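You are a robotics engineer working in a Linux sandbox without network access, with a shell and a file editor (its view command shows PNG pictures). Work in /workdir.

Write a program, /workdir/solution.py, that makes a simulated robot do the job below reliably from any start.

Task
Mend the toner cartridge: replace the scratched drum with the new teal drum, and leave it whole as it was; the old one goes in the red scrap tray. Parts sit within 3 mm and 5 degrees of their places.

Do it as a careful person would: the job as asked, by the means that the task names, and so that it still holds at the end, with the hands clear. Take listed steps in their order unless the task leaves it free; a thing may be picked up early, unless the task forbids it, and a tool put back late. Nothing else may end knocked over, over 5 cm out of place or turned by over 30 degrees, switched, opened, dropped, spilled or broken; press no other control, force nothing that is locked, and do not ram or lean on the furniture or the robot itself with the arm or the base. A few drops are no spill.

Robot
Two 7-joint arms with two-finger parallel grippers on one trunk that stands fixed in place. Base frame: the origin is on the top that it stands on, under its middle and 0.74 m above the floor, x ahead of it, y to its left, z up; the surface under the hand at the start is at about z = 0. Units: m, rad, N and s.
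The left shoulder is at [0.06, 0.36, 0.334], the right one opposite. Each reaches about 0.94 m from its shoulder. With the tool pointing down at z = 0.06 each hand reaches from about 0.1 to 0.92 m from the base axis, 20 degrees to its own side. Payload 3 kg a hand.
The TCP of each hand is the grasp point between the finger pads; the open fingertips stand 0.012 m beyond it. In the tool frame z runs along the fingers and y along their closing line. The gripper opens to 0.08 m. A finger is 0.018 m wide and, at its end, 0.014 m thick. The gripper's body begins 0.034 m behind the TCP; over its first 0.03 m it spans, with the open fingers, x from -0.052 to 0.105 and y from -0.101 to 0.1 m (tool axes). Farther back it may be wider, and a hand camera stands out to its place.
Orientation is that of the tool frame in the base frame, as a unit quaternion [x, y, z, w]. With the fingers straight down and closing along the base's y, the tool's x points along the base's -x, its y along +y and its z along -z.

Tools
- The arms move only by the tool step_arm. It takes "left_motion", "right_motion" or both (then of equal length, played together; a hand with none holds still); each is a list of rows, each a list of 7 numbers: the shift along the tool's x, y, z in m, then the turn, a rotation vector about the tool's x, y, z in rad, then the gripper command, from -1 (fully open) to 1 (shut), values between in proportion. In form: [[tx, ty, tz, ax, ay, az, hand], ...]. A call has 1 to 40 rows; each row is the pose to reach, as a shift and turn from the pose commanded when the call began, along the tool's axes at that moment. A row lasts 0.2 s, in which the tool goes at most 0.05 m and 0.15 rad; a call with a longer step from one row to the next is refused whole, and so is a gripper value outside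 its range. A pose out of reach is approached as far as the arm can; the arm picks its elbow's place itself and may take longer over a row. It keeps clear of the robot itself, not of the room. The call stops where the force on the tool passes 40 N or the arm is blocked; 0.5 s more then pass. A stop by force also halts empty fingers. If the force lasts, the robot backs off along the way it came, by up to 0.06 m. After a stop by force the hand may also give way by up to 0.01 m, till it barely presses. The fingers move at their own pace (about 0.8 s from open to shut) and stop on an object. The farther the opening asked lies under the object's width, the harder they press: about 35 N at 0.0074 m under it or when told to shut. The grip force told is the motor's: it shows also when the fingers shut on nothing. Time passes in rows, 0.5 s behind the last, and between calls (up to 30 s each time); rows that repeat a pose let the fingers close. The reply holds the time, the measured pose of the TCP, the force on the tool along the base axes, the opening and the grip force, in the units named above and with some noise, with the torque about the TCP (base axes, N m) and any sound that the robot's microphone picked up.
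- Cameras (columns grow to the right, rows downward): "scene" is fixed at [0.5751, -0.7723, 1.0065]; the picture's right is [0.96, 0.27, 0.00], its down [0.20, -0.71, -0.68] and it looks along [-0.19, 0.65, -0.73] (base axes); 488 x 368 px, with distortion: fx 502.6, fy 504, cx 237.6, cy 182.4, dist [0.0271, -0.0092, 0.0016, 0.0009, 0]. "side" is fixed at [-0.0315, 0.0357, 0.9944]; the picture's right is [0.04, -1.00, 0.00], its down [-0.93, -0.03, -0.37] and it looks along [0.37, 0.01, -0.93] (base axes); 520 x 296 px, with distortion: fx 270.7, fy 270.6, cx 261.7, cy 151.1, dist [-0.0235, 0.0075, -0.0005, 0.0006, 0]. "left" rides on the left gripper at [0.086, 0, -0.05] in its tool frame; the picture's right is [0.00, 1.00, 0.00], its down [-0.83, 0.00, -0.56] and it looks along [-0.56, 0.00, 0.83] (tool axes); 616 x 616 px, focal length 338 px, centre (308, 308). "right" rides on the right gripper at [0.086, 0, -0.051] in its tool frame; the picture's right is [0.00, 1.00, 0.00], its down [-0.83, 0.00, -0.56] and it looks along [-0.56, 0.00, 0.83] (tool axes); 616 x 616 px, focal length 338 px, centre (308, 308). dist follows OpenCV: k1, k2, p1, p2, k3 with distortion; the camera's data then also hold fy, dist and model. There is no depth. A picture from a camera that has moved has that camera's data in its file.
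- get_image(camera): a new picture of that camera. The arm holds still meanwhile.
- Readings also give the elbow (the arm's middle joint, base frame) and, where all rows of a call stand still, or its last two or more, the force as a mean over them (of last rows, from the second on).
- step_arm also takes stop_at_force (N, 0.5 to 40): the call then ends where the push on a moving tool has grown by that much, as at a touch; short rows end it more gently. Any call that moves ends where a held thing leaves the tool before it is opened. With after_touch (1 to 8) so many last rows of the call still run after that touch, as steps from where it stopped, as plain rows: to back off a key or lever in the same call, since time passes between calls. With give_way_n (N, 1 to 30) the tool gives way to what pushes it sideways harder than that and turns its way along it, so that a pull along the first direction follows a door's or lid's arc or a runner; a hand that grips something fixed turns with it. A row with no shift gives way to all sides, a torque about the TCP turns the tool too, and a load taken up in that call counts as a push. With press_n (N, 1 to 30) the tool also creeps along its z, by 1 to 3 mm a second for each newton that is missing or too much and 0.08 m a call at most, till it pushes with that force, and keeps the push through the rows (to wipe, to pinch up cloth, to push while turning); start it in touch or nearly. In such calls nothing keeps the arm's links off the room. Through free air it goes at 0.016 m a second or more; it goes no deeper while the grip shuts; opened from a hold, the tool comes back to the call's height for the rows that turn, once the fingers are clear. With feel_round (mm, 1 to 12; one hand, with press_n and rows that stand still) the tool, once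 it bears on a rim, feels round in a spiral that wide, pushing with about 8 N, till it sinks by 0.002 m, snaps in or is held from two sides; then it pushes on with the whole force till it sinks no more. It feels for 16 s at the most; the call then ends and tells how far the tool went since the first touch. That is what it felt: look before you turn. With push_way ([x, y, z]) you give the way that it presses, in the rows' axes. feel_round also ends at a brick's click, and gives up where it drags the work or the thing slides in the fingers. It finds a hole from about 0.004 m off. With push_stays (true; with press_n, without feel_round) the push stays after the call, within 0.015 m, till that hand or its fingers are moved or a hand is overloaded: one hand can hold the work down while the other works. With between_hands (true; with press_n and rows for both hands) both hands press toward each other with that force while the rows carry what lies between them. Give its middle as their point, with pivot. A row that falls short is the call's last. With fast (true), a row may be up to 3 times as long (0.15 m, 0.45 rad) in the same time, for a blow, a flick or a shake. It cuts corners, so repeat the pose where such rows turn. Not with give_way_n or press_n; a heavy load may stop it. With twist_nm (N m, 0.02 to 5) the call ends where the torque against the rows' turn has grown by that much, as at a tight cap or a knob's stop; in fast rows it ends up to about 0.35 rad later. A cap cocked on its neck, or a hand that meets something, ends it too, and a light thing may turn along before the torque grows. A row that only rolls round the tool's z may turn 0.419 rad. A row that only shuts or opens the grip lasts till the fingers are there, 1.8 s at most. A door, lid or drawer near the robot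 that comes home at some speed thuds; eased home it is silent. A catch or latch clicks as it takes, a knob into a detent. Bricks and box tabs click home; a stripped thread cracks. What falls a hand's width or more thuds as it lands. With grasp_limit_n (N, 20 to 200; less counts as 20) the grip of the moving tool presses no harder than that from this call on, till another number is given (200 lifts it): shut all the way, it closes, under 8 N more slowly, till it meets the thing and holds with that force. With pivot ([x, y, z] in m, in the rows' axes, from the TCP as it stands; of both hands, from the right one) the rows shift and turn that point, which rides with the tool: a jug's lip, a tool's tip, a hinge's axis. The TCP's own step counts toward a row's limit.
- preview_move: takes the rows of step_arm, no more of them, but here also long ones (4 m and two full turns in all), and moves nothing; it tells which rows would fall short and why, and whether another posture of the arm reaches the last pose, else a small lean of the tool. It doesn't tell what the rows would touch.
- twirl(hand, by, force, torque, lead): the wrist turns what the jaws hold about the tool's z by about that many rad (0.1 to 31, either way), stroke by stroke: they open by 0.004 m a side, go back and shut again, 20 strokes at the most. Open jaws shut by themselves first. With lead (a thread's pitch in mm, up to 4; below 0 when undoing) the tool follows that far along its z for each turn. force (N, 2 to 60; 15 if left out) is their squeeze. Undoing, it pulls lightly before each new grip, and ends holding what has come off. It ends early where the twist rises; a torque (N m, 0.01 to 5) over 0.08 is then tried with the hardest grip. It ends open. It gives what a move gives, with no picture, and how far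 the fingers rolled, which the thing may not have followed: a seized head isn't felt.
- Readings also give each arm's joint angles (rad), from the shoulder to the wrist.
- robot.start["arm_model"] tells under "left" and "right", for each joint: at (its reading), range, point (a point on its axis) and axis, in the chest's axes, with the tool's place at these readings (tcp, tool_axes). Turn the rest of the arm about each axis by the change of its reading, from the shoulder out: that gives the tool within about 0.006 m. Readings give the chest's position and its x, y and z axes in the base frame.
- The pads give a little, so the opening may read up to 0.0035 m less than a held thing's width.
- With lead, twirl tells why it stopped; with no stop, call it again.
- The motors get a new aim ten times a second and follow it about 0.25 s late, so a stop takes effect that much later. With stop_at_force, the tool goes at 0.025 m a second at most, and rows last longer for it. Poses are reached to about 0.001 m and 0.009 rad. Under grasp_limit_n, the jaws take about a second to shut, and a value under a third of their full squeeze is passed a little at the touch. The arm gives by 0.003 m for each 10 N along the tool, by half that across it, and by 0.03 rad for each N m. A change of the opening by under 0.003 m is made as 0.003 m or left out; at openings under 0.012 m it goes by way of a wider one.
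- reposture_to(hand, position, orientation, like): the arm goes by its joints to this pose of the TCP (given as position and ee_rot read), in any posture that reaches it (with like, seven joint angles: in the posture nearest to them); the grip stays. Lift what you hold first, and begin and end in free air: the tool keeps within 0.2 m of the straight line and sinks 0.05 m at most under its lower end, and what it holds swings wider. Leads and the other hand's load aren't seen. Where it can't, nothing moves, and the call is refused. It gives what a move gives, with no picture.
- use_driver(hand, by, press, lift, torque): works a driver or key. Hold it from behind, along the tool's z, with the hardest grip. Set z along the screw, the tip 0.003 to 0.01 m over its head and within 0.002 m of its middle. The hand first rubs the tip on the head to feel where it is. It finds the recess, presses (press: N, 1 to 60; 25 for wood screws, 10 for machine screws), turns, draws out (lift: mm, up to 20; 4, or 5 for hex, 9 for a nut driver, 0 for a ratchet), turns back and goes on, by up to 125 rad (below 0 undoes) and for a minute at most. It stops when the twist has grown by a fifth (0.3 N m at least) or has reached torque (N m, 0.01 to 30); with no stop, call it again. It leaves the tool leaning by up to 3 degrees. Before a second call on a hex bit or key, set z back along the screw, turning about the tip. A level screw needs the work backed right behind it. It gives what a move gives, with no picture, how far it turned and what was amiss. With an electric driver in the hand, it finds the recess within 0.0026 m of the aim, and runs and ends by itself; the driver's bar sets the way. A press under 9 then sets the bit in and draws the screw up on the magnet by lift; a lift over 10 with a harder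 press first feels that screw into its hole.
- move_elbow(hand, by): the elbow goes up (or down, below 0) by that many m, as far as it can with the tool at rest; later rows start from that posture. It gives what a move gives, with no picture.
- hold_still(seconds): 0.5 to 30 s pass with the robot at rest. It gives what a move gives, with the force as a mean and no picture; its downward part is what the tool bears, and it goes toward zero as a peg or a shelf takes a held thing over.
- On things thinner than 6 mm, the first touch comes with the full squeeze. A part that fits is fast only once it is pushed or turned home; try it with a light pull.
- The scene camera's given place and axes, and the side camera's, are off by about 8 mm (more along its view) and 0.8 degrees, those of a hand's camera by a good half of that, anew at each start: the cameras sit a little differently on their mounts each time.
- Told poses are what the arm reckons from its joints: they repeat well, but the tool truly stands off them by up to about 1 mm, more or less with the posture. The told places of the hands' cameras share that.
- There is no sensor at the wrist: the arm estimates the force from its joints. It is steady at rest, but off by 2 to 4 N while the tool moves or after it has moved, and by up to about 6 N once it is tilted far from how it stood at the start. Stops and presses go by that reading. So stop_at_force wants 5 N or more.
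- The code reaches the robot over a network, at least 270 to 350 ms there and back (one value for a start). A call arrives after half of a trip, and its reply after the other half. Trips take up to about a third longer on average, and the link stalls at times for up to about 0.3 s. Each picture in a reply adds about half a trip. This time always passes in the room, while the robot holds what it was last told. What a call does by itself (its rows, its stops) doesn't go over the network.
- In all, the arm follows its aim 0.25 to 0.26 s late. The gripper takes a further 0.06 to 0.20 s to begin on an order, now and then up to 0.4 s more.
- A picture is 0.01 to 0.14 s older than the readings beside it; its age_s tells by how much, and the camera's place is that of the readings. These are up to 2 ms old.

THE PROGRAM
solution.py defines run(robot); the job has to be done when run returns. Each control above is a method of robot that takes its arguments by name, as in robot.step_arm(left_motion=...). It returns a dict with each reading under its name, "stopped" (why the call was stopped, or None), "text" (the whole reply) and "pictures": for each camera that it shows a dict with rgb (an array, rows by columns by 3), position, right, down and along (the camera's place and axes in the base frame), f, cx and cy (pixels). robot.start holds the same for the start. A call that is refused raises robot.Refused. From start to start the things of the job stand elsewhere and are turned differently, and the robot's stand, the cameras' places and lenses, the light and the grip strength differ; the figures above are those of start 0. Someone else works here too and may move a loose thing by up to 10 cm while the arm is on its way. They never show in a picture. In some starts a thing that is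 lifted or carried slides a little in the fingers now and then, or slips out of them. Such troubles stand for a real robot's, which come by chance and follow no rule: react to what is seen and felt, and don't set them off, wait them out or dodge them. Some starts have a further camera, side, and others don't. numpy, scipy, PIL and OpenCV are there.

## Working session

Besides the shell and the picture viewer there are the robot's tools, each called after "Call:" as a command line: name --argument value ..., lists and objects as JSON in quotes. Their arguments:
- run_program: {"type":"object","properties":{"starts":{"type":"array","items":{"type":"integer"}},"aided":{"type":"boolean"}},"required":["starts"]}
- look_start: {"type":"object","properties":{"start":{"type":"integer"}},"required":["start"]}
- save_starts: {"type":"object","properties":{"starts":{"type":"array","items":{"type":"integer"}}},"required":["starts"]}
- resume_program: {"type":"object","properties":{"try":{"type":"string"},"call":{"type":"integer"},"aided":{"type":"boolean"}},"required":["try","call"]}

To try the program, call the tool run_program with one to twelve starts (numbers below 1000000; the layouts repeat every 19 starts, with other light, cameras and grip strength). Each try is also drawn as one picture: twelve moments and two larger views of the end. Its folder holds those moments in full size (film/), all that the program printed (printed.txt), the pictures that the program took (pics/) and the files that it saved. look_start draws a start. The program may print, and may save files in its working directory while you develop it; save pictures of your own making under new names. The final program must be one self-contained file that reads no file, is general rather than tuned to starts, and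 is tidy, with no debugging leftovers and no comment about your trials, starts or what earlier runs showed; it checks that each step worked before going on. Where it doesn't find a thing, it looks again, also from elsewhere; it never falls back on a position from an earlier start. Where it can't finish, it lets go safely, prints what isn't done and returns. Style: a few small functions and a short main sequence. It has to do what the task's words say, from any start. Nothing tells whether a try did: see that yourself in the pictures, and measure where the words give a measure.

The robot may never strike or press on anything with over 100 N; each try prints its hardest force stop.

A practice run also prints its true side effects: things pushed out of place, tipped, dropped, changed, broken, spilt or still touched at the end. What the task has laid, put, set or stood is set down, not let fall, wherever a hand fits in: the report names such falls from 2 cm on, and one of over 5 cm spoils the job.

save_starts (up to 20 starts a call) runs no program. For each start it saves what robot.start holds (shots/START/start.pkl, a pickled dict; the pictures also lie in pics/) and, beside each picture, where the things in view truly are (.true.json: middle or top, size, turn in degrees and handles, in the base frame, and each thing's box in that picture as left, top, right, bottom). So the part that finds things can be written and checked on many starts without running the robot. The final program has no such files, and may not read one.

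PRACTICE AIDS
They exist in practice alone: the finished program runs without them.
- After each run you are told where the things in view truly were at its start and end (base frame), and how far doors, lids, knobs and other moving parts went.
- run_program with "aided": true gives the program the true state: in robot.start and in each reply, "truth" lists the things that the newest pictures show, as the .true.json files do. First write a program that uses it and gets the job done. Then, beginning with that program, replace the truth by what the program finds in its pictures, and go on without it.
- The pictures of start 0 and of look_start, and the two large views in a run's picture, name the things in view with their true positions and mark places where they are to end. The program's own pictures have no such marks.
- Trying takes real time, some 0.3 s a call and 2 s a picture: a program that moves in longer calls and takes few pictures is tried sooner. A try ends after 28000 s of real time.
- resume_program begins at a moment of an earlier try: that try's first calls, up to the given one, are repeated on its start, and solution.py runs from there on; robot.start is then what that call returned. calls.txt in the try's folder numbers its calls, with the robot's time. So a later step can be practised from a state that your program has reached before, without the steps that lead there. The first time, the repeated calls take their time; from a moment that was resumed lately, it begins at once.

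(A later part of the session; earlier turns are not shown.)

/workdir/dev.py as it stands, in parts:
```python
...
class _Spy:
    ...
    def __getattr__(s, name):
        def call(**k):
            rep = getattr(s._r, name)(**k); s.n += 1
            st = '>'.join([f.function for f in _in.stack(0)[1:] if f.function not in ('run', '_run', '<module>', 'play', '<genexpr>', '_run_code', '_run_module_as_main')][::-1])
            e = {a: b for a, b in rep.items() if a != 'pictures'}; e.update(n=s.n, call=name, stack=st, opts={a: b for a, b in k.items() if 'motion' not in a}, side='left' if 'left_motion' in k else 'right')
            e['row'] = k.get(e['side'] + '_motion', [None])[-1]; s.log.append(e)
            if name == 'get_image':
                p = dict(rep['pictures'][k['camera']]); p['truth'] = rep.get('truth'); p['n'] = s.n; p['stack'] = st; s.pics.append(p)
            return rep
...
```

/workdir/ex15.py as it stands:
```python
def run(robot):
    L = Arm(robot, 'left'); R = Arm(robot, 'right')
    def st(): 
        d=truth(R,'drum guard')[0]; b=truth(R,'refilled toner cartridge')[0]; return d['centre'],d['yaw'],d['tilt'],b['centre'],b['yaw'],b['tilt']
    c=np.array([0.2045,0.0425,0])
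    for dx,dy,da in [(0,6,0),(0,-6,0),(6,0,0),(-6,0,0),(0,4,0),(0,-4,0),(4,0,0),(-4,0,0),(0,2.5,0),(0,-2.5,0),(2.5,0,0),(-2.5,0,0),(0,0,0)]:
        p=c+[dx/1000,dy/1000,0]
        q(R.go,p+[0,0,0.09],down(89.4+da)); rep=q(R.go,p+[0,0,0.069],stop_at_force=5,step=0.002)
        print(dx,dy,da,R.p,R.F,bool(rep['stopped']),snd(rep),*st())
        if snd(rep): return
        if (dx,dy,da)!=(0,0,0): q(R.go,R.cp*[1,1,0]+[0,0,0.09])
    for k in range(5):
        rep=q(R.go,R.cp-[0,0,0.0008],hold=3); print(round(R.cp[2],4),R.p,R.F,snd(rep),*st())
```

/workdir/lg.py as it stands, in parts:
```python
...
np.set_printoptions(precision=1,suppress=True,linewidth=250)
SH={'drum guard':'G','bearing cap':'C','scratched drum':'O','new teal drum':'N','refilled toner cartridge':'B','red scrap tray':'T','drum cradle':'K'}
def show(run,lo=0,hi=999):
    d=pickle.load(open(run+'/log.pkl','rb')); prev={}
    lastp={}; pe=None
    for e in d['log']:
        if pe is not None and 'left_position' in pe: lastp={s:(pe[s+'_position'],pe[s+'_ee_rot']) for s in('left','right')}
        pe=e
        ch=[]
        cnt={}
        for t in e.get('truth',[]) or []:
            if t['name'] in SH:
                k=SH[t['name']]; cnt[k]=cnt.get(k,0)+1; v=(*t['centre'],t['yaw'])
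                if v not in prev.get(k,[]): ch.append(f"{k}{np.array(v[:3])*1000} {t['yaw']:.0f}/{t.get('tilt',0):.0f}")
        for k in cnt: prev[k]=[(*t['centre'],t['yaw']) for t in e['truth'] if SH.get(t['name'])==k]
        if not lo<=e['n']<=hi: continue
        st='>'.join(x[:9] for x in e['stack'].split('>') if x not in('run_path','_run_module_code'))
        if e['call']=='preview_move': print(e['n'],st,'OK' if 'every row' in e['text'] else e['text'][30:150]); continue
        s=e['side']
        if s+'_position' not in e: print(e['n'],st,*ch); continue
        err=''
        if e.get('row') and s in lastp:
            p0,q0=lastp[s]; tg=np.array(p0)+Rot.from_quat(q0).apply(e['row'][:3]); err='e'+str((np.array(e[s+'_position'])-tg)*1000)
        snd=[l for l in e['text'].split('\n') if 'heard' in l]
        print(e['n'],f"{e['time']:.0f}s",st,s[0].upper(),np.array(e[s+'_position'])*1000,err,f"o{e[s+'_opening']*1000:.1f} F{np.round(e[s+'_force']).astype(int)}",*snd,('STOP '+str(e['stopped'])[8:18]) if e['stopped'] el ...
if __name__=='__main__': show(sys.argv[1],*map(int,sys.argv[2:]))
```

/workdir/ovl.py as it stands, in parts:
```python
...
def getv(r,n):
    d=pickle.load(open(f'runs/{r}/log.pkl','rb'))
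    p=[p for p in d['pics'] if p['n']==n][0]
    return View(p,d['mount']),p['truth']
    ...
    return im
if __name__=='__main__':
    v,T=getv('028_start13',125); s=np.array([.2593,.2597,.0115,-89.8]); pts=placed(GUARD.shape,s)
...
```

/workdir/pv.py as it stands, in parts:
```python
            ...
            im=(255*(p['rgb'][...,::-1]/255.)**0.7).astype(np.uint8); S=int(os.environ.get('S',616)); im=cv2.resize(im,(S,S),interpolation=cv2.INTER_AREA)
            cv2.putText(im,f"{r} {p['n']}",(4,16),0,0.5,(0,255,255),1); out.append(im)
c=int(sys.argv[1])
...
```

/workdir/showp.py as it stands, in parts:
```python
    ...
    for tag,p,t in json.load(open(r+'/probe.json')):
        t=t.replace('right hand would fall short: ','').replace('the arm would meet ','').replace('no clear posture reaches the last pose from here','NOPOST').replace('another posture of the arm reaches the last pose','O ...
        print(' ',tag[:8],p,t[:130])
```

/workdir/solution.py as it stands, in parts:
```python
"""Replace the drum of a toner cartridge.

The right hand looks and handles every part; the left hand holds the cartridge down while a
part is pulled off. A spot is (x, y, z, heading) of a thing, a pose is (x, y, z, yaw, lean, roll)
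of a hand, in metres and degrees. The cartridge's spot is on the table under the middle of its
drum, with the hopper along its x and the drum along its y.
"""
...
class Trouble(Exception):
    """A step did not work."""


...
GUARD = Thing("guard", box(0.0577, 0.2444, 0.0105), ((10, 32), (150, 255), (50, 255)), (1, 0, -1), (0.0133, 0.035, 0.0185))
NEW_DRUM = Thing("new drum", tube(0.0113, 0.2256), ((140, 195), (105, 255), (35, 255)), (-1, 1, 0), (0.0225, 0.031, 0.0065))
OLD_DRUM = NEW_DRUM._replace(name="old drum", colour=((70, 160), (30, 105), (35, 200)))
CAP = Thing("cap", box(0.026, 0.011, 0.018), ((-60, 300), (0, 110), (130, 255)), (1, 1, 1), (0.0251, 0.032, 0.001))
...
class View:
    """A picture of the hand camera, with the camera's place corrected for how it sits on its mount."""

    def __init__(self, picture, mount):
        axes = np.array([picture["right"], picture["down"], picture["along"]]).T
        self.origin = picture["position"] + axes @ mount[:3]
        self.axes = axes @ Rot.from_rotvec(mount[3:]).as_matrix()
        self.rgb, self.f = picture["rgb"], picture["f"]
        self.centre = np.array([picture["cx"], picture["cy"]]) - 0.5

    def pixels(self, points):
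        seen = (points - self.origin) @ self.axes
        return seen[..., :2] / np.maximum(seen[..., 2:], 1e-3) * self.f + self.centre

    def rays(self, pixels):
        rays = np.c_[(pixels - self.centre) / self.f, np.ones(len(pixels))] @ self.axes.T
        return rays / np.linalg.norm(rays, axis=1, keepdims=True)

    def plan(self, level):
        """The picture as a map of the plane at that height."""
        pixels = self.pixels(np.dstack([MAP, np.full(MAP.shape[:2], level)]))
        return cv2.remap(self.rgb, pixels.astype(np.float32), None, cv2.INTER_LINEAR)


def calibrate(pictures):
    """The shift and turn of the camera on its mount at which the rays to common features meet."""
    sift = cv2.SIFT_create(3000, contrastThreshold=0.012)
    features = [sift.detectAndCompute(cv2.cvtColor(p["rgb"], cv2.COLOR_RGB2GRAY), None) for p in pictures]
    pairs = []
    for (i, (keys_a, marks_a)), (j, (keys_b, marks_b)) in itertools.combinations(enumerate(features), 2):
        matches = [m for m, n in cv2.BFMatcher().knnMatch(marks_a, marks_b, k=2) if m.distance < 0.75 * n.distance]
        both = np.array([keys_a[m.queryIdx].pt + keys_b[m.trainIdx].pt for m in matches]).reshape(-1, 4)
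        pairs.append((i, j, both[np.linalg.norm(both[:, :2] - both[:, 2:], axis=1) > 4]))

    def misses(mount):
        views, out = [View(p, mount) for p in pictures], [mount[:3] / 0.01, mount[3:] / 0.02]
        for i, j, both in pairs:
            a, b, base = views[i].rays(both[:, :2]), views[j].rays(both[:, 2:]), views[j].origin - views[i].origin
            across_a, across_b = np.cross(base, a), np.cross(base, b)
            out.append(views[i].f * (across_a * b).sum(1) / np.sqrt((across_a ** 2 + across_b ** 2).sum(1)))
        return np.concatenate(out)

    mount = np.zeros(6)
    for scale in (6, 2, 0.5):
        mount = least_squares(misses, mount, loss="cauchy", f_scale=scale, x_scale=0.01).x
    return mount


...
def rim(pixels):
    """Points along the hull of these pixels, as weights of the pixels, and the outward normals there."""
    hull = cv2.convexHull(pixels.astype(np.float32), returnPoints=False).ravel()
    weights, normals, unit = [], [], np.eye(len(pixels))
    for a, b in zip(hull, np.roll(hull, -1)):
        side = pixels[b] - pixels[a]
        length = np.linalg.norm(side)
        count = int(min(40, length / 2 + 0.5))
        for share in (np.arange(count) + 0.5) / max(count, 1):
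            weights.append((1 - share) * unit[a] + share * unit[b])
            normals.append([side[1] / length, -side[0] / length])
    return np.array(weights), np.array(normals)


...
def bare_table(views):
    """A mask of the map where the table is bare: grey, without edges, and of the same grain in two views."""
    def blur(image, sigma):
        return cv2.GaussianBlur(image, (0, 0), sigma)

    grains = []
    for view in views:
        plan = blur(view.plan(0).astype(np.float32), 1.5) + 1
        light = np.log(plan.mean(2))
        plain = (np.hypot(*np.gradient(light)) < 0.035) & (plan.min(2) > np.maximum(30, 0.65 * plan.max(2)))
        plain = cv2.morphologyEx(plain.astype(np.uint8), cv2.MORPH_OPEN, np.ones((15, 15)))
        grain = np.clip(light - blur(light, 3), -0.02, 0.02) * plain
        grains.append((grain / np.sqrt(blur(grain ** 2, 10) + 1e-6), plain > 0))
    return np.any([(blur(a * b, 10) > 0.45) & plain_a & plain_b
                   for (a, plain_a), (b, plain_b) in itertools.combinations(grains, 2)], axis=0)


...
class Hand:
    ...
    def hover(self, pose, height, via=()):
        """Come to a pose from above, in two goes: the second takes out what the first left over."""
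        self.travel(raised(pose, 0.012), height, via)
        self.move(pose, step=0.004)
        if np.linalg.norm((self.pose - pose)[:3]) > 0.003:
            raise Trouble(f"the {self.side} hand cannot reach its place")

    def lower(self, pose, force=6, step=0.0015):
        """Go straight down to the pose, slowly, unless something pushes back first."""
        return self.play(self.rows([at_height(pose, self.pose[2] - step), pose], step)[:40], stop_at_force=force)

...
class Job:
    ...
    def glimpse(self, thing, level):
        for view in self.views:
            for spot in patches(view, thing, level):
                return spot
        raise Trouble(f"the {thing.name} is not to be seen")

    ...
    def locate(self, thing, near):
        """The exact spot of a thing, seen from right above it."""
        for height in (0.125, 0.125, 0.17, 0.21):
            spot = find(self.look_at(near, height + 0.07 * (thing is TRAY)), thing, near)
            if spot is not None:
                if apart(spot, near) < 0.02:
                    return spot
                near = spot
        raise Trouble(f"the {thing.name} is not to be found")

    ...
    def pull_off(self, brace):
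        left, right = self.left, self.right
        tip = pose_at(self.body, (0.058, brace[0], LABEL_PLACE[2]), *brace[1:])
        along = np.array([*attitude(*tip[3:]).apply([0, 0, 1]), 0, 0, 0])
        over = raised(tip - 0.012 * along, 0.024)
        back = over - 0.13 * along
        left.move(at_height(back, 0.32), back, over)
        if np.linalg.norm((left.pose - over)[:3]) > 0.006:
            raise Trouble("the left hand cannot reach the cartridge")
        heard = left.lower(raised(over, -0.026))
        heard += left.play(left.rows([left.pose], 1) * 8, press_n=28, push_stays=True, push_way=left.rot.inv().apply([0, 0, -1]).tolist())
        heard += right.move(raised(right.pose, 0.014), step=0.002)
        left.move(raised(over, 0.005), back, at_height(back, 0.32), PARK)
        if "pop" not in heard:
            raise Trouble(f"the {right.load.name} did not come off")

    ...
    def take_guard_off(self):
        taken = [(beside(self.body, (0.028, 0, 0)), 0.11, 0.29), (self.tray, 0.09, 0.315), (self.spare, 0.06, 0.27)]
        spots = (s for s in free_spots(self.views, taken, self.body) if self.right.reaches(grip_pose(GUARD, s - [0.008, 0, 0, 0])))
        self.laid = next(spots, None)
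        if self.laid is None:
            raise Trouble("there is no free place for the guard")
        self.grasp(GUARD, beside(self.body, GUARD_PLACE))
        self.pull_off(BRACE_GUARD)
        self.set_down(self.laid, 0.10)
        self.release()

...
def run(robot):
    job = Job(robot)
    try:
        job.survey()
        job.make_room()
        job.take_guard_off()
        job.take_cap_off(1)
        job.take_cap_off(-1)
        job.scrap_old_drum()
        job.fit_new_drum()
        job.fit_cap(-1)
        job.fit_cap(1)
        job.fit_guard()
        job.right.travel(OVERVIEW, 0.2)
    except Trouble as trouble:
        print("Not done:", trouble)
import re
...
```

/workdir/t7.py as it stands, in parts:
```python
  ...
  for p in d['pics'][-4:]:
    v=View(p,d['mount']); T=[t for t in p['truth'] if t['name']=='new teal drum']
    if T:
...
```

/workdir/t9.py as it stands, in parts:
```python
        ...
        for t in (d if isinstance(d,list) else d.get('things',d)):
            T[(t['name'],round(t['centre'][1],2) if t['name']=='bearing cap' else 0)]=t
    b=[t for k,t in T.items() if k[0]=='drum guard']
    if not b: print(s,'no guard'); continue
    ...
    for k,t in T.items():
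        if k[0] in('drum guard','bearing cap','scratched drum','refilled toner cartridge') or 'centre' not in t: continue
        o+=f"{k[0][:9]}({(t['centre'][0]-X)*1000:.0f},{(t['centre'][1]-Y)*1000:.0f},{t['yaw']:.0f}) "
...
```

```bash
cd /workdir && cat > main.py <<'E'
"""Replace the drum of a toner cartridge.

The right hand looks and handles every part; the left hand holds the cartridge down while a
part is pulled off. A pose is (x, y, z, yaw, lean, roll), in metres and degrees. A thing's x
runs along the drum, and a hand at a thing's pose points down and closes across it.
"""
import itertools
import re
from collections import namedtuple
from dataclasses import dataclass

import cv2
import numpy as np
from scipy.ndimage import gaussian_filter1d, map_coordinates
from scipy.optimize import least_squares
from scipy.spatial.transform import Rotation as Rot


class Trouble(Exception):
    """A step did not work."""


# ---------------------------------------------------------------- geometry

DOWN = Rot.from_euler("y", 180, degrees=True)


def frame(pose):
    return Rot.from_euler("ZYX", pose[3:], degrees=True)


def placed(points, pose):
    """Points that are given from a pose, in the base frame."""
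    return frame(pose).apply(points) + pose[:3]


def beside(pose, offset):
    """The pose that is shifted along this one's axes, and turned if the offset has angles too."""
    return np.r_[placed(offset[:3], pose), pose[3:] + np.r_[offset, 0, 0, 0][3:6]]


def offset_of(pose, origin):
    return np.r_[frame(origin).inv().apply(pose[:3] - origin[:3]), pose[3:] - origin[3:]]


def at_height(pose, z):
    return np.r_[pose[:2], z, pose[3:]]


def raised(pose, by):
    return at_height(pose, pose[2] + by)


def apart(a, b):
    return np.linalg.norm(a[:2] - b[:2])


def within(pose, goal, tolerance):
    return np.all(abs(offset_of(pose, goal)[:len(tolerance)]) <= tolerance)


def box(length, width, height):
    return np.array(list(itertools.product((-length / 2, length / 2), (-width / 2, width / 2), (-height, 0))))


def tube(length, radius):
    turns = np.radians(np.arange(0, 360, 15))
    return np.array([[x, radius * np.cos(a), radius * np.sin(a)] for a in turns for x in (-length / 2, length / 2)])


# ---------------------------------------------------------------- the things

# shape: its corners; levels: the heights between which it may lie; tilts: how far it may lean and roll;
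# colour: ranges of hue, saturation and value; cue: what makes it stand out, from red, green and blue.
Thing = namedtuple("Thing", "name shape levels tilts colour cue")
GUARD = Thing("guard", box(0.2444, 0.0577, 0.0105), (0.005, 0.08), (20, 50),
              ((10, 32), (150, 255), (50, 255)), lambda r, g, b: r - b)
NEW_DRUM = Thing("new drum", tube(0.2256, 0.0113), (0.005, 0.08), (20, 0),
                 ((140, 195), (105, 255), (35, 255)), lambda r, g, b: g - r)
OLD_DRUM = NEW_DRUM._replace(name="old drum", colour=((70, 160), (25, 105), (35, 255)))
CAP = Thing("cap", box(0.011, 0.026, 0), (0.01, 0.08), (30, 30),
            ((-60, 300), (0, 110), (100, 255)), lambda r, g, b: (r + g + b) ** 3 / 3e5)
LABEL = Thing("cartridge", box(0.0845, 0.0246, 0), (0.0498, 0.0498), (0, 0),
              ((-60, 300), (0, 90), (100, 255)), lambda r, g, b: r + g + b)
TRAY = Thing("scrap tray", box(0.31, 0.084, 0), (0.03, 0.03), (0, 0),
             ((-20, 17), (75, 200), (30, 255)), lambda r, g, b: r - g)

# width: between the pads; opening: for coming and going; carry: the TCP's height on the way;
# holds: the hand's offsets from the part that will do, the best first.
Grip = namedtuple("Grip", "width opening carry holds")
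GUARD_GRIP = Grip(0.0133, 0.035, 0.10, [(0, 0, 0.0185)])
DRUM_GRIP = Grip(0.0225, 0.031, 0.10, [(x, 0, 0.0065) for x in (0, 0.015, 0.03, 0.045, 0.06, -0.06)])
CAP_GRIP = {end: Grip(0.0251, 0.032, 0.085, [(0.003 * end, 0, 0.001, 0, -lean * end, 0) for lean in (0, 6, 12)])
            for end in (1, -1)}

# Offsets from the cartridge's pose, which is on the table under the middle of its drum.
LABEL_PLACE = np.array([0, -0.0612, 0.0498])
GUARD_SEAT, DRUM_SEAT = np.array([0, -0.009, 0.0535]), np.array([0, 0, 0.034])
CAP_SEAT = {end: (0.133 * end, 0, 0.055) for end in (1, -1)}
CAP_REST = {end: (0.1 * end, -0.0612, 0.068) for end in (1, -1)}

# Where the left hand presses on the hopper, clear of the right arm.
GUARD_BRACE = (0.11, -0.058, 0.0498, -54, 45, 17)
CAP_BRACE = {1: (-0.03, -0.058, 0.0498, -115, 50, -20), -1: (0.035, -0.058, 0.0498, -100, 42, -8)}

GUARD_ON_TABLE, DRUM_IN_TRAY = 0.0115, (0, 0.005, -0.013)
SEATED, ASIDE = (0.002, 0.0025, 0.002), (0.03, 0.03, 0.005)
ATTEMPTS = 6

PARK = np.array([0.5, 0.4, 0.45, 0, 0, 0])
OVERVIEW = np.array([0.28, 0.08, 0.30, 90, 25, 0])
SURVEY = np.array([(0.36, 0.05, 0.28, 0, 15, 0), OVERVIEW, (0.26, 0.05, 0.28, 180, 10, 0),
                   (0.28, 0.0, 0.17, 90, -5, 0), (0.2, 0.08, 0.14, 90, 15, 0), (0.3, 0.25, 0.25, 90, 10, 0)])
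SEARCH = ((0, 0, 0), (-0.08, 0, 0.1), (0.08, 0, 0.1), (0, 0.07, 0.04), (0, -0.07, 0.04))
OWN_FEET = ((0.06, 0.36, 0.085), (0.06, -0.36, 0.085), (0, 0, 0.06))


# ---------------------------------------------------------------- seeing

MAP_CORNER, MAP_CELL = np.array([-0.1, -0.35]), 0.001
MAP = MAP_CORNER + MAP_CELL * np.mgrid[:700, :950].T


class View:
    """A picture of the hand camera, with the camera's place corrected for how it sits on its mount."""

    def __init__(self, picture, mount):
        axes = np.array([picture["right"], picture["down"], picture["along"]]).T
        self.origin = picture["position"] + axes @ mount[:3]
        self.axes = axes @ Rot.from_rotvec(mount[3:]).as_matrix()
        self.rgb, self.f = picture["rgb"].astype(np.float32), picture["f"]
        self.centre = np.array([picture["cx"], picture["cy"]]) - 0.5

    def pixels(self, points):
        seen = (points - self.origin) @ self.axes
        return seen[..., :2] / np.maximum(seen[..., 2:], 1e-3) * self.f + self.centre

    def rays(self, pixels):
        rays = np.c_[(pixels - self.centre) / self.f, np.ones(len(pixels))] @ self.axes.T
        return rays / np.linalg.norm(rays, axis=1, keepdims=True)

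    def colours(self, points):
        return cv2.remap(self.rgb, self.pixels(points).astype(np.float32), None, cv2.INTER_LINEAR)


def blur(image, sigma):
    return cv2.GaussianBlur(image, (0, 0), sigma)


def calibrate(pictures):
    """The shift and turn of the camera on its mount at which the rays to common features meet."""
    sift = cv2.SIFT_create(3000, contrastThreshold=0.012)
    features = [sift.detectAndCompute(cv2.cvtColor(p["rgb"], cv2.COLOR_RGB2GRAY), None) for p in pictures]
    pairs = []
    for (i, (keys_a, marks_a)), (j, (keys_b, marks_b)) in itertools.combinations(enumerate(features), 2):
        matches = [m for m, n in cv2.BFMatcher().knnMatch(marks_a, marks_b, k=2) if m.distance < 0.75 * n.distance]
        both = np.array([keys_a[m.queryIdx].pt + keys_b[m.trainIdx].pt for m in matches]).reshape(-1, 4)
        pairs.append((i, j, both[np.linalg.norm(both[:, :2] - both[:, 2:], axis=1) > 4]))

    def misses(mount):
        views, out = [View(p, mount) for p in pictures], [mount[:3] / 0.01, mount[3:] / 0.02]
        for i, j, both in pairs:
            a, b, base = views[i].rays(both[:, :2]), views[j].rays(both[:, 2:]), views[j].origin - views[i].origin
            across_a, across_b = np.cross(base, a), np.cross(base, b)
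            out.append(views[i].f * (across_a * b).sum(1) / np.sqrt((across_a ** 2 + across_b ** 2).sum(1)))
        return np.concatenate(out)

    mount = np.zeros(6)
    for scale in (6, 2, 0.5):
        mount = least_squares(misses, mount, loss="cauchy", f_scale=scale, x_scale=0.01).x
    return mount


def blobs(view, colour):
    """The hulls of the areas that have this colour, taken at ever higher brightness."""
    hsv = cv2.cvtColor(blur(view.rgb, 0.8), cv2.COLOR_RGB2HSV)
    hsv[..., 0], hsv[..., 1] = (hsv[..., 0] + 60) % 360 - 60, hsv[..., 1] * 255
    coloured = cv2.inRange(hsv, *np.array(colour, float).T.copy())
    for floor in range(colour[2][0], 240, 15):
        mask = cv2.morphologyEx(coloured * (hsv[..., 2] > floor), cv2.MORPH_OPEN, np.ones((3, 3)))
        for contour in cv2.findContours(mask, cv2.RETR_LIST, cv2.CHAIN_APPROX_SIMPLE)[0]:
            if cv2.contourArea(contour) > 150:
                yield cv2.convexHull(contour)[:, 0]


def patches(views, thing):
    """Rough poses of the patches that have a thing's colour and size, the best first."""
    size, found = np.ptp(thing.shape, axis=0)[:2], []
    for view in views:
        for hull in blobs(view, thing.colour):
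            rays = view.rays(hull)
            middle, sides, yaw = cv2.minAreaRect(np.float32(rays[:, :2] / -rays[:, 2:]))
            if (sides[0] > sides[1]) != (size[0] > size[1]):
                sides, yaw = sides[::-1], yaw + 90
            depth = view.origin[2] - np.clip(view.origin[2] - size.max() / max(sides), *thing.levels)
            misfit = np.max(abs(depth * np.array(sides) - size) / (0.005 + 0.15 * size))
            if misfit < 1:
                found.append((misfit, [*(view.origin + depth * np.r_[middle, -1]), yaw % 180, 0, 0]))
    return distinct([np.array(pose) for _, pose in sorted(found)], 0.005)


def distinct(poses, gap):
    kept = []
    for pose in poses:
        if all(np.linalg.norm((pose - other)[:3]) > gap for other in kept):
            kept.append(pose)
    return kept


def rim(pixels):
    """Points along the hull of these pixels, as weights of the pixels, and the outward normals there."""
    hull = cv2.convexHull(pixels.astype(np.float32), returnPoints=False).ravel()
    weights, normals, unit = [], [], np.eye(len(pixels))
    for a, b in zip(hull, np.roll(hull, -1)):
        side = pixels[b] - pixels[a]
        length = np.linalg.norm(side)
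        count = int(min(40, length / 2 + 0.5))
        for share in (np.arange(count) + 0.5) / max(count, 1):
            weights.append((1 - share) * unit[a] + share * unit[b])
            normals.append([side[1] / length, -side[0] / length])
    return np.array(weights), np.array(normals)


def edges(view, thing, pose, reach):
    """Points of a thing's outline, their normals, the strongest edge near each, and whether it is clear."""
    weights, normals = rim(view.pixels(placed(thing.shape, pose)))
    points, steps = weights @ thing.shape, np.arange(-reach - 2, reach + 2.1, 0.25)
    lines = view.pixels(placed(points, pose))[:, None] + steps[:, None] * normals[:, None]
    colours = [map_coordinates(view.rgb[..., c], [lines[..., 1], lines[..., 0]], order=1, cval=np.nan) for c in range(3)]
    falls = np.nan_to_num(-gaussian_filter1d(thing.cue(*colours), 3, order=1, axis=1))[:, 8:-8]
    clear = falls.max(1) > max(0.5, 0.3 * np.percentile(falls.max(1), 75))
    return points, normals, lines[np.arange(len(lines)), falls.argmax(1) + 8], clear


def outline(views, thing, pose, tilts):
    """Fit a thing's outline to the edges in the pictures: how well its ends and sides fit, and its pose."""
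    play = np.array([0.008, 0.008, min(0.01, np.ptp(thing.levels)), 5, *np.multiply(tilts, 0.4)]) + 1e-6
    for reach in (14, 8, 4, 2):
        seen = [edges(view, thing, pose, reach) for view in views]

        def misses(trial):
            return np.concatenate([((view.pixels(placed(points, trial)) - edge) * normals).sum(1) * clear
                                   for view, (points, normals, edge, clear) in zip(views, seen)])

        pose = least_squares(misses, pose, bounds=(pose - play, pose + play), loss="cauchy", f_scale=reach / 5, x_scale=play).x
    points, _, _, clear = map(np.concatenate, zip(*seen))
    fits, side = clear & (abs(misses(pose)) < 1.3), np.trunc(points[:, 0] / thing.shape[:, 0].max() * 1.001)
    return min(fits[side == k].sum() / max(1, (side == k).sum()) for k in (-1, 0, 1)), pose


def find(views, thing, near):
    """The exact pose of a thing that these views show near a rough one, lying flat if that fits; or None."""
    roughs = [pose for pose in patches(views, thing) if apart(pose, near) < 0.13][:12]
    for tilts, enough in (((0, 0), 0.7), (thing.tilts, 0.45)):
        fit, pose = max((outline(views, thing, pose, tilts) for pose in roughs), key=lambda f: f[0], default=(0, None))
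        if fit > enough:
            pose[3] += 180 * round((near[3] - pose[3]) / 180) 
            return pose
    return None


def bare_table(views):
    """A mask of the map where the table is bare: grey, without edges, and of the same grain in two views."""
    grains = []
    for view in views:
        plan = blur(view.colours(np.dstack([MAP, 0 * MAP[..., 0]])), 1.5) + 1
        light = np.log(plan.mean(2))
        plain = (np.hypot(*np.gradient(light)) < 0.035) & (plan.min(2) > np.maximum(30, 0.65 * plan.max(2)))
        plain = cv2.morphologyEx(plain.astype(np.uint8), cv2.MORPH_OPEN, np.ones((15, 15)))
        grain = np.clip(light - blur(light, 3), -0.02, 0.02) * plain
        grains.append((grain / np.sqrt(blur(grain ** 2, 10) + 1e-6), plain > 0))
    return np.any([(blur(a * b, 10) > 0.45) & plain_a & plain_b
                   for (a, plain_a), (b, plain_b) in itertools.combinations(grains, 2)], axis=0)


def free_places(views, taken, near):
    """Poses with room for the guard on the bare table, outside the taken (pose, length, width), the best first."""
    free = bare_table(views).astype(np.uint8)
    for pose, length, width in taken:
        corners = (placed(box(length, width, 0), pose)[:, :2] - MAP_CORNER) / MAP_CELL
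        cv2.fillConvexPoly(free, cv2.convexHull(corners.astype(np.int32)), 0)
    for x, y, radius in OWN_FEET:
        free[np.linalg.norm(MAP - [x, y], axis=2) < radius] = 0
    room = cv2.distanceTransform(free, cv2.DIST_L2, 3) * MAP_CELL
    poses = np.array([(x, y, GUARD_ON_TABLE, yaw, 0, 0)
                      for x in np.arange(0.04, 0.34, 0.005) for y in np.arange(-0.2, 0.42, 0.01) for yaw in (90, 180)])
    spine = np.outer(np.linspace(-0.11, 0.11, 23), [1, 0, 0])
    cells = np.array([(placed(spine, pose)[:, :2] - MAP_CORNER) / MAP_CELL for pose in poses]).astype(int)
    gaps = room[cells[..., 1], cells[..., 0]].min(1) - 0.031
    merit = np.minimum(gaps, 0.015) - 0.03 * np.linalg.norm(poses[:, :2] - near[:2], axis=1)
    return distinct(poses[[i for i in np.argsort(-merit) if gaps[i] > 0.003]], 0.025)


# ---------------------------------------------------------------- moving

class Hand:
    def __init__(self, robot, side):
        self.robot, self.side, self.pose = robot, side, np.zeros(6)
        self.width, self.load = 0.08, None
        self.read(robot.start)

    def read(self, reply):
        """Take in the readings, keep track of the held part and notice when it is gone."""
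        self.reply, self.opening = reply, reply[self.side + "_opening"]
        angles = (Rot.from_quat(reply[self.side + "_ee_rot"]) * DOWN).as_euler("ZYX", degrees=True)
        angles[0] += 360 * round((self.pose[3] - angles[0]) / 360)
        self.pose = np.r_[reply[self.side + "_position"], angles]
        if self.load:
            part = self.load
            part.pose = beside(self.pose, -part.hold)
            if self.opening < part.grip.width - 0.006:
                self.load = None
                raise Trouble(f"the {part.thing.name} slipped out of the fingers")

    def steps(self, way, step, turn=7):
        poses = [self.pose]
        for pose in way:
            change = pose - poses[-1]
            count = int(max(np.linalg.norm(change[:3]) / step, np.linalg.norm(change[3:]) / turn)) + 1
            poses.extend(np.linspace(poses[-1], pose, count + 1)[1:])
        return poses[1:]

    def motion(self, poses):
        back = (frame(self.pose) * DOWN).inv()
        rows = [[*back.apply((p - self.pose)[:3]), *(back * frame(p) * DOWN).as_rotvec(), 1 - self.width / 0.04] for p in poses]
        return {self.side + "_motion": np.array(rows).tolist()}

    def play(self, poses, **options):
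        """Go through the poses, a row each, and return what the robot told."""
        told = ""
        while poses:
            self.read(self.robot.step_arm(**self.motion(poses[:40]), **options))
            stop, told = self.reply["stopped"] or "", told + self.reply["text"]
            if "left the tool" in stop:
                poses = poses[int(re.search(r"row (\d+)", stop)[1]) - 1:]
            elif stop and "stop_at_force" not in options:
                raise Trouble(f"the {self.side} hand {stop}")
            else:
                poses = [] if stop else poses[40:]
        return told

    def reaches(self, pose):
        poses = self.steps([at_height(pose, 0.12), pose], 0.04, 15)
        return "every row is in reach" in self.robot.preview_move(**self.motion(poses))["text"]

    def move(self, *way, step=0.04):
        return self.play(self.steps(way, step))

    def travel(self, pose, height):
        """Up to that height, across, and down to the pose; wide turns are made away from the trunk."""
        height, via = max(height, pose[2]), [pose]
        if abs(pose[3] - self.pose[3]) > 30 and height < 0.25:
            via = [np.array([0.28, 0.08, 0, yaw, 0, 0]) for yaw in (self.pose[3], pose[3])] + via
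        self.move(at_height(self.pose, max(height, self.pose[2])), *(at_height(p, height) for p in via), pose)

    def hover(self, pose, height):
        """Come to a pose from above, in two goes: the second takes out what the first left over."""
        self.travel(raised(pose, 0.01), height)
        self.move(pose, step=0.004)
        if np.linalg.norm((self.pose - pose)[:3]) > 0.003:
            raise Trouble(f"the {self.side} hand cannot reach its place")

    def lower(self, pose, force=6, step=0.0015):
        """Go straight down to the pose, slowly, unless something pushes back first."""
        return self.play(self.steps([at_height(pose, self.pose[2] - step), pose], step), stop_at_force=force)

    def jaws(self, width):
        self.width, self.load = width, None
        self.play([self.pose] * 4)


# ---------------------------------------------------------------- the job

@dataclass
class Part:
    thing: Thing
    grip: Grip
    seat: tuple
    rest: callable
    brace: tuple = None
    fast: bool = True
    pose: np.ndarray = None
    hold: np.ndarray = None


class Job:
    def __init__(self, robot):
        self.robot, self.left, self.right = robot, Hand(robot, "left"), Hand(robot, "right")
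        self.guard = Part(GUARD, GUARD_GRIP, GUARD_SEAT, lambda: self.free_place, GUARD_BRACE)
        self.old = Part(OLD_DRUM, DRUM_GRIP, DRUM_SEAT, lambda: beside(self.find_tray(), DRUM_IN_TRAY))
        self.new = Part(NEW_DRUM, DRUM_GRIP, DRUM_SEAT, lambda: self.spare, fast=False)
        self.caps = [Part(CAP, CAP_GRIP[end], CAP_SEAT[end], lambda end=end: beside(self.find_cartridge(), CAP_REST[end]),
                          CAP_BRACE[end]) for end in (-1, 1)]

    def picture(self, pose, height):
        self.right.travel(pose, height)
        return self.robot.get_image(camera="right")["pictures"]["right"]

    def survey(self):
        for hand in (self.left, self.right):
            hand.move(at_height(hand.pose, 0.4))
        self.left.width = 0
        self.left.move(PARK)
        pictures = [self.picture(pose, self.right.pose[2]) for pose in SURVEY]
        self.mount = calibrate(pictures)
        self.views = [View(p, self.mount) for p in pictures]
        self.body = beside(self.glimpse(GUARD), -GUARD_SEAT)
        self.tray = self.glimpse(TRAY)
        self.new.pose = self.spare = self.locate(NEW_DRUM, self.glimpse(NEW_DRUM))

    def glimpse(self, thing):
        for pose in patches(self.views, thing):
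            return pose
        raise Trouble(f"the {thing.name} is not to be seen")

    def look(self, thing, near, search=(0, 0, 0)):
        """Two views of a place, from side by side above it."""
        self.right.width = 0 if self.right.load else 0.08
        ahead = 0.075 - 0.35 * np.ptp(thing.shape[:, 0])
        middle = beside(np.r_[near[:2], 0.175, near[3], 0, 0], np.add(search, (ahead, 0, 0)))
        middle[0] = np.clip(middle[0], 0.19, 0.42)
        return [View(self.picture(beside(middle, (0, y, 0, 0, 10, 0)), 0.13), self.mount) for y in (0.03, -0.03)]

    def locate(self, thing, near):
        """The exact pose of a thing, seen from right above it; if it is gone, it is searched for."""
        for search in SEARCH:
            pose = find(self.look(thing, near, search), thing, near)
            if pose is not None and (any(search) or apart(pose, near) > 0.03):
                pose = find(self.look(thing, pose), thing, pose)
            if pose is not None:
                return pose
        raise Trouble(f"the {thing.name} is not to be found")

    def find_cartridge(self):
        self.body = beside(self.locate(LABEL, beside(self.body, LABEL_PLACE)), -LABEL_PLACE)
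        return self.body

    def find_tray(self):
        self.tray = self.locate(TRAY, self.tray)
        return self.tray

    def holds(self, part, *poses):
        """The ways to hold a part that are in reach at all these poses, with a little to spare."""
        spare = np.array([0.003, 0, 0, 0, 0, 0])
        return (h for h in part.grip.holds if all(self.right.reaches(beside(pose - spare, h)) for pose in poses))

    def grasp(self, part, goal):
        hand, hold = self.right, next(self.holds(part, part.pose, goal), None)
        if hold is None:
            raise Trouble(f"the {part.thing.name} is out of reach")
        pose, hand.width = beside(part.pose, hold), part.grip.opening
        hand.hover(raised(pose, 0.022), 0.11)
        hand.lower(pose, 12, 0.003)
        hand.jaws(0)
        part.hold = offset_of(hand.pose, part.pose) * [1, 0, 1, 0, 1, 0]
        if abs(hand.opening - part.grip.width) > 0.003 or hand.pose[2] > pose[2] + 0.005:
            self.release(part)
            raise Trouble(f"the fingers missed the {part.thing.name}")
        hand.load = part

    def release(self, part):
        self.right.jaws(part.grip.opening)
        self.right.move(raised(self.right.pose, 0.04), step=0.015)

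    def pull_off(self, part):
        """Pull the held part out of its seat while the left hand holds the cartridge down."""
        left, right = self.left, self.right
        over = raised(beside(beside(self.body, part.brace), (0, 0, 0.012)), 0.024)
        back = beside(over, (0, 0, 0.13))
        try:
            left.move(at_height(back, 0.32), back, over)
            if np.linalg.norm((left.pose - over)[:3]) > 0.006:
                raise Trouble("the left hand cannot reach the cartridge")
            left.lower(raised(over, -0.026))
            down = (frame(left.pose) * DOWN).inv().apply([0, 0, -1]).tolist()
            left.play([left.pose] * 8, press_n=28, push_stays=True, push_way=down)
            right.move(raised(right.pose, 0.014), step=0.002)
        finally:
            up = raised(left.pose, 0.02)
            back = beside(up, (0, 0, 0.13))
            left.move(up, back, at_height(back, 0.32), PARK)
        right.read(left.reply)

    def set_down(self, part, goal, force=6):
        """Lower the held part until it bears: what was told, and how far above its goal it stopped."""
        hand, pose = self.right, beside(goal, part.hold)
        hand.hover(raised(pose, 0.018), part.grip.carry)
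        told = hand.lower(raised(pose, -0.0004 * force - 0.004), force)
        if not hand.reply["stopped"]:
            raise Trouble(f"nothing bears the {part.thing.name}")
        return told, hand.pose[2] - pose[2]

    def push_home(self, part, seat):
        for x, y in ((0, 0), (1.5, 0), (-1.5, 0), (3, 0), (-3, 0), (0, 2), (0, -2)):
            told, proud = self.set_down(part, beside(seat, (x / 1000, y / 1000, 0)), 22 if part.brace else 6)
            part.fast = "snap" in told
            if part.fast or (not part.brace and proud < 0.004):
                return
        raise Trouble(f"the {part.thing.name} does not go into its seat")

    def free_hand(self):
        part = self.right.load
        if part:
            self.set_down(part, part.rest())
            self.release(part)

    def bring(self, part, to_seat):
        """Look where a part is: if it is not yet in its seat, or at its rest, move it there."""
        goal = None if to_seat else part.rest()
        seat = beside(self.find_cartridge(), part.seat)
        goal = seat if to_seat else goal
        part.pose = seat if part.fast else self.locate(part.thing, part.pose)
        if within(part.pose, goal, SEATED if to_seat else ASIDE) and not (to_seat and part.brace and not part.fast):
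            return True
        in_seat = within(part.pose, seat, (0.004, 0.004, 0.003))
        self.grasp(part, goal)
        part.fast = False
        if in_seat and part.brace:
            self.pull_off(part)
        else:
            self.right.move(raised(self.right.pose, 0.025), step=0.005)
        (self.push_home if to_seat else self.set_down)(part, goal)
        self.release(part)
        return part.fast

    def slide(self, goal):
        """Look where the cartridge is: if it is not yet at the goal, slide it there by its guard."""
        if apart(self.find_cartridge(), goal) < 0.005:
            return True
        self.guard.pose, seat = beside(self.body, GUARD_SEAT), beside(goal, GUARD_SEAT)
        self.grasp(self.guard, seat)
        self.right.load = None
        try:
            self.right.move(beside(seat, self.guard.hold), step=0.004)
        finally:
            self.release(self.guard)
        self.body = goal
        return False

    def insist(self, step, *arguments):
        """Repeat a step until it finds its work done."""
        for _ in range(ATTEMPTS):
            try:
                self.free_hand()
                if step(*arguments):
                    return
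            except Trouble as trouble:
                print("Trying again:", trouble)
        raise Trouble("a step keeps failing")

    def make_room(self):
        """Slide the cartridge so that both caps are in reach, and choose a place for the guard."""
        body = self.find_cartridge()
        for self.shift in (0, -0.025, -0.045):
            seats = [beside(body, np.add(cap.seat, (self.shift + 0.008 * np.sign(cap.seat[0]), 0, 0))) for cap in self.caps]
            if all(any(self.holds(cap, seat)) for cap, seat in zip(self.caps, seats)):
                break
        if self.shift:
            self.insist(self.slide, beside(body, (self.shift, 0, 0)))
        taken = [(beside(self.body, (0, -0.028, 0)), 0.29, 0.11), (self.tray, 0.315, 0.09), (self.spare, 0.27, 0.06)]
        places = (p for p in free_places(self.views, taken, self.body) if any(self.holds(self.guard, p - [0.005, 0, 0, 0, 0, 0])))
        self.free_place = next(places, None)
        if self.free_place is None:
            raise Trouble("there is no free place for the guard")

    def slide_back(self):
        if self.shift:
            self.insist(self.slide, beside(self.find_cartridge(), (-self.shift, 0, 0)))

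    def finish(self):
        self.right.travel(OVERVIEW, 0.2)


def run(robot):
    job = Job(robot)
    try:
        job.survey()
        job.make_room()
        for part in (job.guard, *job.caps, job.old):
            job.insist(job.bring, part, False)
        for part in (job.new, *job.caps[::-1], job.guard):
            job.insist(job.bring, part, True)
        job.slide_back()
        job.finish()
    except Trouble as trouble:
        print("Not done:", trouble)
E
cat > t10.py <<'E'
exec(open('main.py').read())
import pickle,sys,time
np.set_printoptions(precision=1,suppress=True,linewidth=200)
K=np.array([1000,1000,1000,1,1,1])
NM={'drum guard':(GUARD,-0.0035),'new teal drum':(NEW_DRUM,0),'scratched drum':(OLD_DRUM,0),'bearing cap':(CAP,0.009),'red scrap tray':(TRAY,0.015),'refilled toner cartridge':(LABEL,0)}
def tpose(t):
    th,dz=NM[t['name']]; p=np.array([*t['centre'],t['yaw']+180,0,0.]); p[2]+=dz
    if th is LABEL: p=beside(p,(0,-0.0322,0.0248))
    return th,p
if __name__=='__main__':
  for r in sys.argv[1:]:
    d=pickle.load(open(f'runs/{r}/log.pkl','rb'))
    for p in d['pics'][6:]:
        v=View(p,d['mount']); o=f"{r} {p['n']} "
        for t in p['truth']:
            if t['name'] not in NM: continue
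            th,tp=tpose(t)
            c=v.pixels(placed(th.shape,tp))
            if c.min()<3 or c.max()>612 or abs(c[:,0].mean()-308)>170: continue
            t0=time.time(); R=[q for q in patches([v],th) if apart(q,tp)<0.02]
            f=max([outline([v],th,q,(0,0)) for q in R],key=lambda f:f[0],default=None)
            o+=f" | {th.name[:7]} z{tp[2]*1000:.0f} {len(R)} "+(f"{f[0]:.2f} {(offset_of(f[1],tp)*K)[:4]}" if f else 'none')
        print(o)
E
python3 t10.py 028_start10 028_start13
```

```text
028_start10 17  | cap z55 2 1.00 [ 4.8  1.1 -5.2 -0.2] | guard z54 2 1.00 [ 0.7  0.  -1.1  0. ] | old dru z34 0 none | cartrid z50 1 1.00 [ 0.5 -1.  -0.  -0. ]
028_start10 31  | new dru z26 1 1.00 [ 0.8  0.1 -0.5 -0.1] | cap z55 3 1.00 [ 8.6  2.1 -8.  -0.7] | guard z54 1 0.99 [ 1.1 -0.4 -1.2 -0.1] | old dru z34 0 none | cartrid z50 1 1.00 [ 0.7 -0.4 -0.  -0.2]
028_start10 48  | new dru z26 1 1.00 [ 0.6 -0.3 -0.4 -0.1] | cap z55 3 1.00 [ 4.5  0.4 -5.6 -0.7] | old dru z34 0 none | cartrid z50 1 1.00 [-0.3 -1.4 -0.  -0. ]
028_start10 64  | new dru z26 1 0.99 [ 0.7 -0.  -0.6 -0.1] | cap z68 3 1.00 [ 0.2 -0.9 -4.7 -0.2] | old dru z34 0 none | cartrid z50 1 1.00 [ 0.5 -1.1 -0.  -0.2]
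028_start10 80  | new dru z26 2 1.00 [ 0.6 -0.1 -0.4 -0.1] | cap z68 5 1.00 [-1.1  2.5 -8.2 -0.4] | cartrid z50 1 1.00 [ 0.7 -1.3 -0.  -0.3]
028_start10 82  | new dru z26 1 1.00 [ 1.   0.3 -0.4 -0.1] | cap z68 3 1.00 [ 0.2  0.1 -4.5 -0.4] | cap z68 3 1.00 [ 0.4 -0.1 -6.2  0. ] | old dru z34 0 none | cartrid z50 1 1.00 [ 0.7 -0.4 -0.  -0.3]
028_start10 95  | new dru z26 1 0.99 [ 0.5 -0.1 -0.6 -0.1] | cap z68 3 1.00 [-0.3 -0.3 -4.1 -0.1] | cap z68 2 1.00 [-0.1 -0.5 -6.3  0.1] | cartrid z50 1 1.00 [ 0.3 -0.8 -0.  -0.4]
028_start10 97  | new dru z26 1 1.00 [ 0.8  0.1 -0.3 -0.1] | cap z68 4 1.00 [ 0.1  1.3 -4.7 -0.5] | old dru z17 0 none | cartrid z50 1 1.00 [ 0.7 -1.  -0.  -0.2]
028_start10 99  | new dru z26 1 1.00 [ 0.6  0.  -0.5 -0.1] | cap z68 3 1.00 [-0.1  1.4 -5.  -0.3] | old dru z17 0 none | cartrid z50 1 1.00 [ 0.5 -1.1 -0.  -0.3]
028_start10 101  | new dru z26 1 1.00 [ 0.6 -0.1 -0.4 -0.1] | cap z68 3 1.00 [-0.1  1.3 -5.9 -0.4] | cap z68 4 1.00 [-0.1  1.3 -6.6  0.4] | old dru z17 0 none | cartrid z50 1 1.00 [ 0.4 -1.1 -0.  -0.3] | scrap t z30 2 0.00 [ 1.   1.4 -0.   0. ]
028_start10 114  | new dru z34 2 0.95 [ 1.1 -1.  -0.8 -0.4] | cap z68 3 1.00 [ 0.1 -0.1 -4.7 -0.1] | cap z68 2 1.00 [ 0.3 -0.2 -5.9  0.5] | cartrid z50 1 1.00 [ 0.6 -0.6 -0.  -0.3]
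028_start13 17  | cap z55 2 1.00 [ 6.3  1.8 -6.6  0. ] | guard z54 1 0.71 [ 0.8  0.3 -1.5 -0. ] | old dru z34 0 none | cartrid z50 1 1.00 [ 0.5  0.2 -0.  -0. ]
028_start13 36  | cap z55 4 1.00 [ 5.6  2.  -5.8 -0.4] | guard z12 2 0.90 [-0.1 -1.5 -1.8  0.2] | old dru z34 1 0.47 [ 14.   18.1 -46.5  -0.2] | cartrid z50 1 1.00 [ 0.5 -0.  -0.  -0.1]
028_start13 52  | cap z68 4 1.00 [ 1.  -0.1 -6.5 -0. ] | guard z12 3 0.97 [-0.  -1.3 -1.9  0.2] | old dru z34 1 0.35 [ 14.3  17.7 -45.6  -0.2] | cartrid z50 1 1.00 [ 0.3  0.3 -0.  -0.2]
028_start13 68  | guard z12 1 0.00 [   0.3    0.3   -0.7 -179.7] | scrap t z30 2 0.00 [ 1.4  1.  -0.   0. ] | cartrid z50 2 1.00 [ 0.  -1.  -0.  -0.5]
028_start13 70  | cap z68 4 1.00 [ 0.7 -0.1 -5.9  0.1] | cap z68 3 1.00 [ 0.6 -0.5 -6.2 -0.1] | guard z12 2 0.99 [-0.2 -1.2 -1.9  0.5] | old dru z34 0 none | cartrid z50 2 1.00 [ 0.1 -0.5 -0.  -0.4]
028_start13 83  | cap z68 3 1.00 [ 0.9 -0.  -5.7 -0.1] | cap z68 3 1.00 [ 0.7 -0.3 -5.6  0.2] | guard z12 2 0.90 [-0.2 -1.3 -1.9  0.3] | cartrid z50 1 1.00 [ 0.2 -0.4 -0.  -0.5]
028_start13 85  | new dru z13 1 1.00 [ 0.9  0.1 -1.5  0.4] | guard z12 1 0.50 [  -0.4   -1.5   -1.5 -179.6]
028_start13 101  | new dru z34 1 0.93 [ 1.1  0.2 -1.4  0.1] | cap z68 3 1.00 [ 1.8 -0.1 -6.6  0.2] | cap z68 4 1.00 [ 0.5 -0.3 -6.2 -0.4] | guard z12 2 1.00 [-0.2 -1.6 -2.1  0.3] | cartrid z50 2 1.00 [ 0.6 -0.1 -0.   0. ]
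028_start13 112  | new dru z34 1 0.90 [ 0.5  0.6 -1.1  0.2] | cap z68 4 1.00 [ 1.3  0.1 -5.6  0.3] | guard z12 2 0.96 [ 0.1 -1.4 -2.   0.4] | cartrid z50 1 1.00 [ 0.1  0.1 -0.   0.2]
028_start13 123  | new dru z34 2 0.84 [ 0.8  0.3 -1.3  0.1] | cap z55 4 1.00 [ 6.2  1.9 -6.2 -0.2] | guard z12 2 0.91 [-0.1 -1.6 -2.1  0.3] | cartrid z50 1 1.00 [ 0.4 -0.2 -0.   0.1]
028_start13 125  | cap z55 0 none | guard z12 1 1.00 [   0.4   -0.7   -1.5 -179.8]
028_start13 127  | cap z55 1 0.47 [ -6.3   4.3 -12.8  -0.4] | guard z12 1 1.00 [   0.5   -0.9   -1.6 -179.7]
028_start13 129  | cap z55 3 0.94 [ -4.3   7.9 -12.6  -0.3] | guard z12 2 1.00 [   0.3   -0.9   -1.7 -179.8]
028_start13 131  | cap z55 2 1.00 [ -2.7   6.2 -11.7  -0.4] | guard z12 2 1.00 [   0.1   -1.3   -1.8 -179.7]
```

```bash
cd /workdir && cat > ovl.py <<'E'
exec(open('t10.py').read().split("if __name__")[0])
def getv(r,n):
    d=pickle.load(open(f'runs/{r}/log.pkl','rb'))
    p=[p for p in d['pics'] if p['n']==n][0]
    return View(p,d['mount']),p['truth']
def truth(T,name): return [tpose(t)[1] for t in T if t['name']==name]
def crop(v,pts,centre,half=40,S=7):
    c=v.pixels(np.array(centre)); x0,y0=int(c[0])-half,int(c[1])-half
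    M=np.float32([[S,0,-x0*S+(S-1)/2],[0,S,-y0*S+(S-1)/2]])
    im=cv2.warpAffine((255*(v.rgb[...,::-1]/255)**.7).astype(np.uint8),M,(2*half*S,2*half*S),flags=cv2.INTER_CUBIC)
    px=(v.pixels(pts)-[x0,y0])*S+(S-1)/2
    h=cv2.convexHull(px.astype(np.int32)); cv2.polylines(im,[h],True,(255,0,0),1)
    return im
E
cat > t11.py <<'E'
exec(open('ovl.py').read())
v,T=getv('028_start10',101); s=truth(T,'red scrap tray')[0]; pts=placed(TRAY.shape,s)
a=[crop(v,pts,placed([e*.14,0,0],s),100,3) for e in (-1,1)]
v,T=getv('028_start10',80); s=truth(T,'red scrap tray')[0]; pts=placed(TRAY.shape,s)
a.append(crop(v,pts,s[:3],300,1))
cv2.imwrite('view/m.png',np.hstack(a))
for r,n in (('028_start10',101),('028_start10',82),('028_start13',70),('028_start13',123),('028_start13',52)):
    v,T=getv(r,n); s=truth(T,'scratched drum')[0]
    hsv = cv2.cvtColor(blur(v.rgb, 0.8), cv2.COLOR_RGB2HSV); hsv[...,1]*=255
    P=placed(np.array([[x,y,np.sqrt(.0113**2-y*y)] for y in(-.007,0,.007) for x in np.linspace(-.1,.1,14)]),s); px=v.pixels(P).astype(int).clip(0,615)
    print(r,n); 
    for c in range(3): print(hsv[px[:,1],px[:,0],c].astype(int))
E
python3 t11.py
```

```text
028_start10 101
[ 26  91  98  70  78  60  43  38  47  48  27  32  34  23  36 118 118 115 119 121  86 111 100 111 108 113 110 111  67 108 115 115 111 109  89 111 107 108 105 109 105 113]
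[65 45 46 44 44 42 47 57 47 51 69 66 62 78 14 37 34 37 44 40 29 43 44 44 44 47 48 51 24 38 42 39 45 44 24 47 46 45 44 49 49 52]
[ 72  68  68  63  63  64  73  64  62  64  63  65  63  60 147  89  79  93  89  81  98  74  68  78  76  77  75  73 102  68  78  82  75  68  99  74  71  75  76  75  71  74]
028_start10 82
[ 54 120 120 114 115 115  72 110 109 109  99 104 103 105  87 114 114 119 116 115  84 108  99 100 103 105 112 107  72 109 114 115 111 107  90 110 107 106 103 103  96 108]
[27 40 42 44 41 44 29 45 48 51 50 55 54 54 27 42 36 43 45 43 29 42 45 44 45 52 48 53 34 44 49 48 49 47 26 49 42 43 41 45 44 47]
[82 69 71 64 61 59 78 54 50 52 46 53 49 50 92 84 74 86 85 76 88 66 61 64 64 69 64 60 78 65 73 74 66 62 84 68 65 67 70 67 62 64]
028_start13 70
[ 47 100 102  91 103 104  71  96  90 100  91  99  95  92  53  99  98  99 101 106  81  97  91  92  96 100  92 100  46 102 109 114 107 104 118 108 101 103  98 104  96  97]
[40 59 59 46 57 59 39 59 58 62 62 60 63 62 30 50 51 49 57 53 38 50 50 51 52 60 63 56 19 51 52 52 48 53 28 50 50 45 45 49 48 54]
[107  78  80  72  73  74  80  68  61  66  56  65  59  53 116  95  88 104  99  90  99  76  71  72  75  78  75  70 119  74  83  84  78  72  93  77  71  72  72  75  70  70]
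028_start13 123
[ 71 101  41  34  32  23  16  13  14  11  10   9  13  10  71 100  94 103 101 101  79 103  89  95  97 100  94 101  55  93 103  96 104 103  79 102 100 100  98  99 100 102]
[ 10  55  60  77  77  92 101 119 115 117 130 137 128 137  10  51  49  52  56  57  44  56  57  52  58  58  58  59  33  45  50  49  50  52  31  52  51  52  53  52  55  57]
[220  99  85  88  83  83  90  83  83  81  81  81  77  76 220 105  93 107 106  94 105  88  82  94  90  91  88  85 114  82  89  95  89  82 109  92  90  91  94  91  92  88]
028_start13 52
[ 42 100 103  95 100  99  63  97  92 101  98  97  94 100  50 101  98 102 108 104  78  94  89  97  90  98  94  95  60  99 106 105 107 101 123 107 100 104 110  99  90 108]
[45 57 55 55 56 56 44 64 58 57 63 58 61 63 29 49 42 54 54 51 37 56 52 52 60 52 62 54 17 50 61 54 52 53 24 50 46 48 41 55 48 46]
[115  87  86  82  78  79  89  71  66  71  59  65  62  60 130 107  94 111 109  91 107  86  78  82  77  81  81  73 115  80  93  92  84  77 110  80  77  79  82  79  75  80]
```

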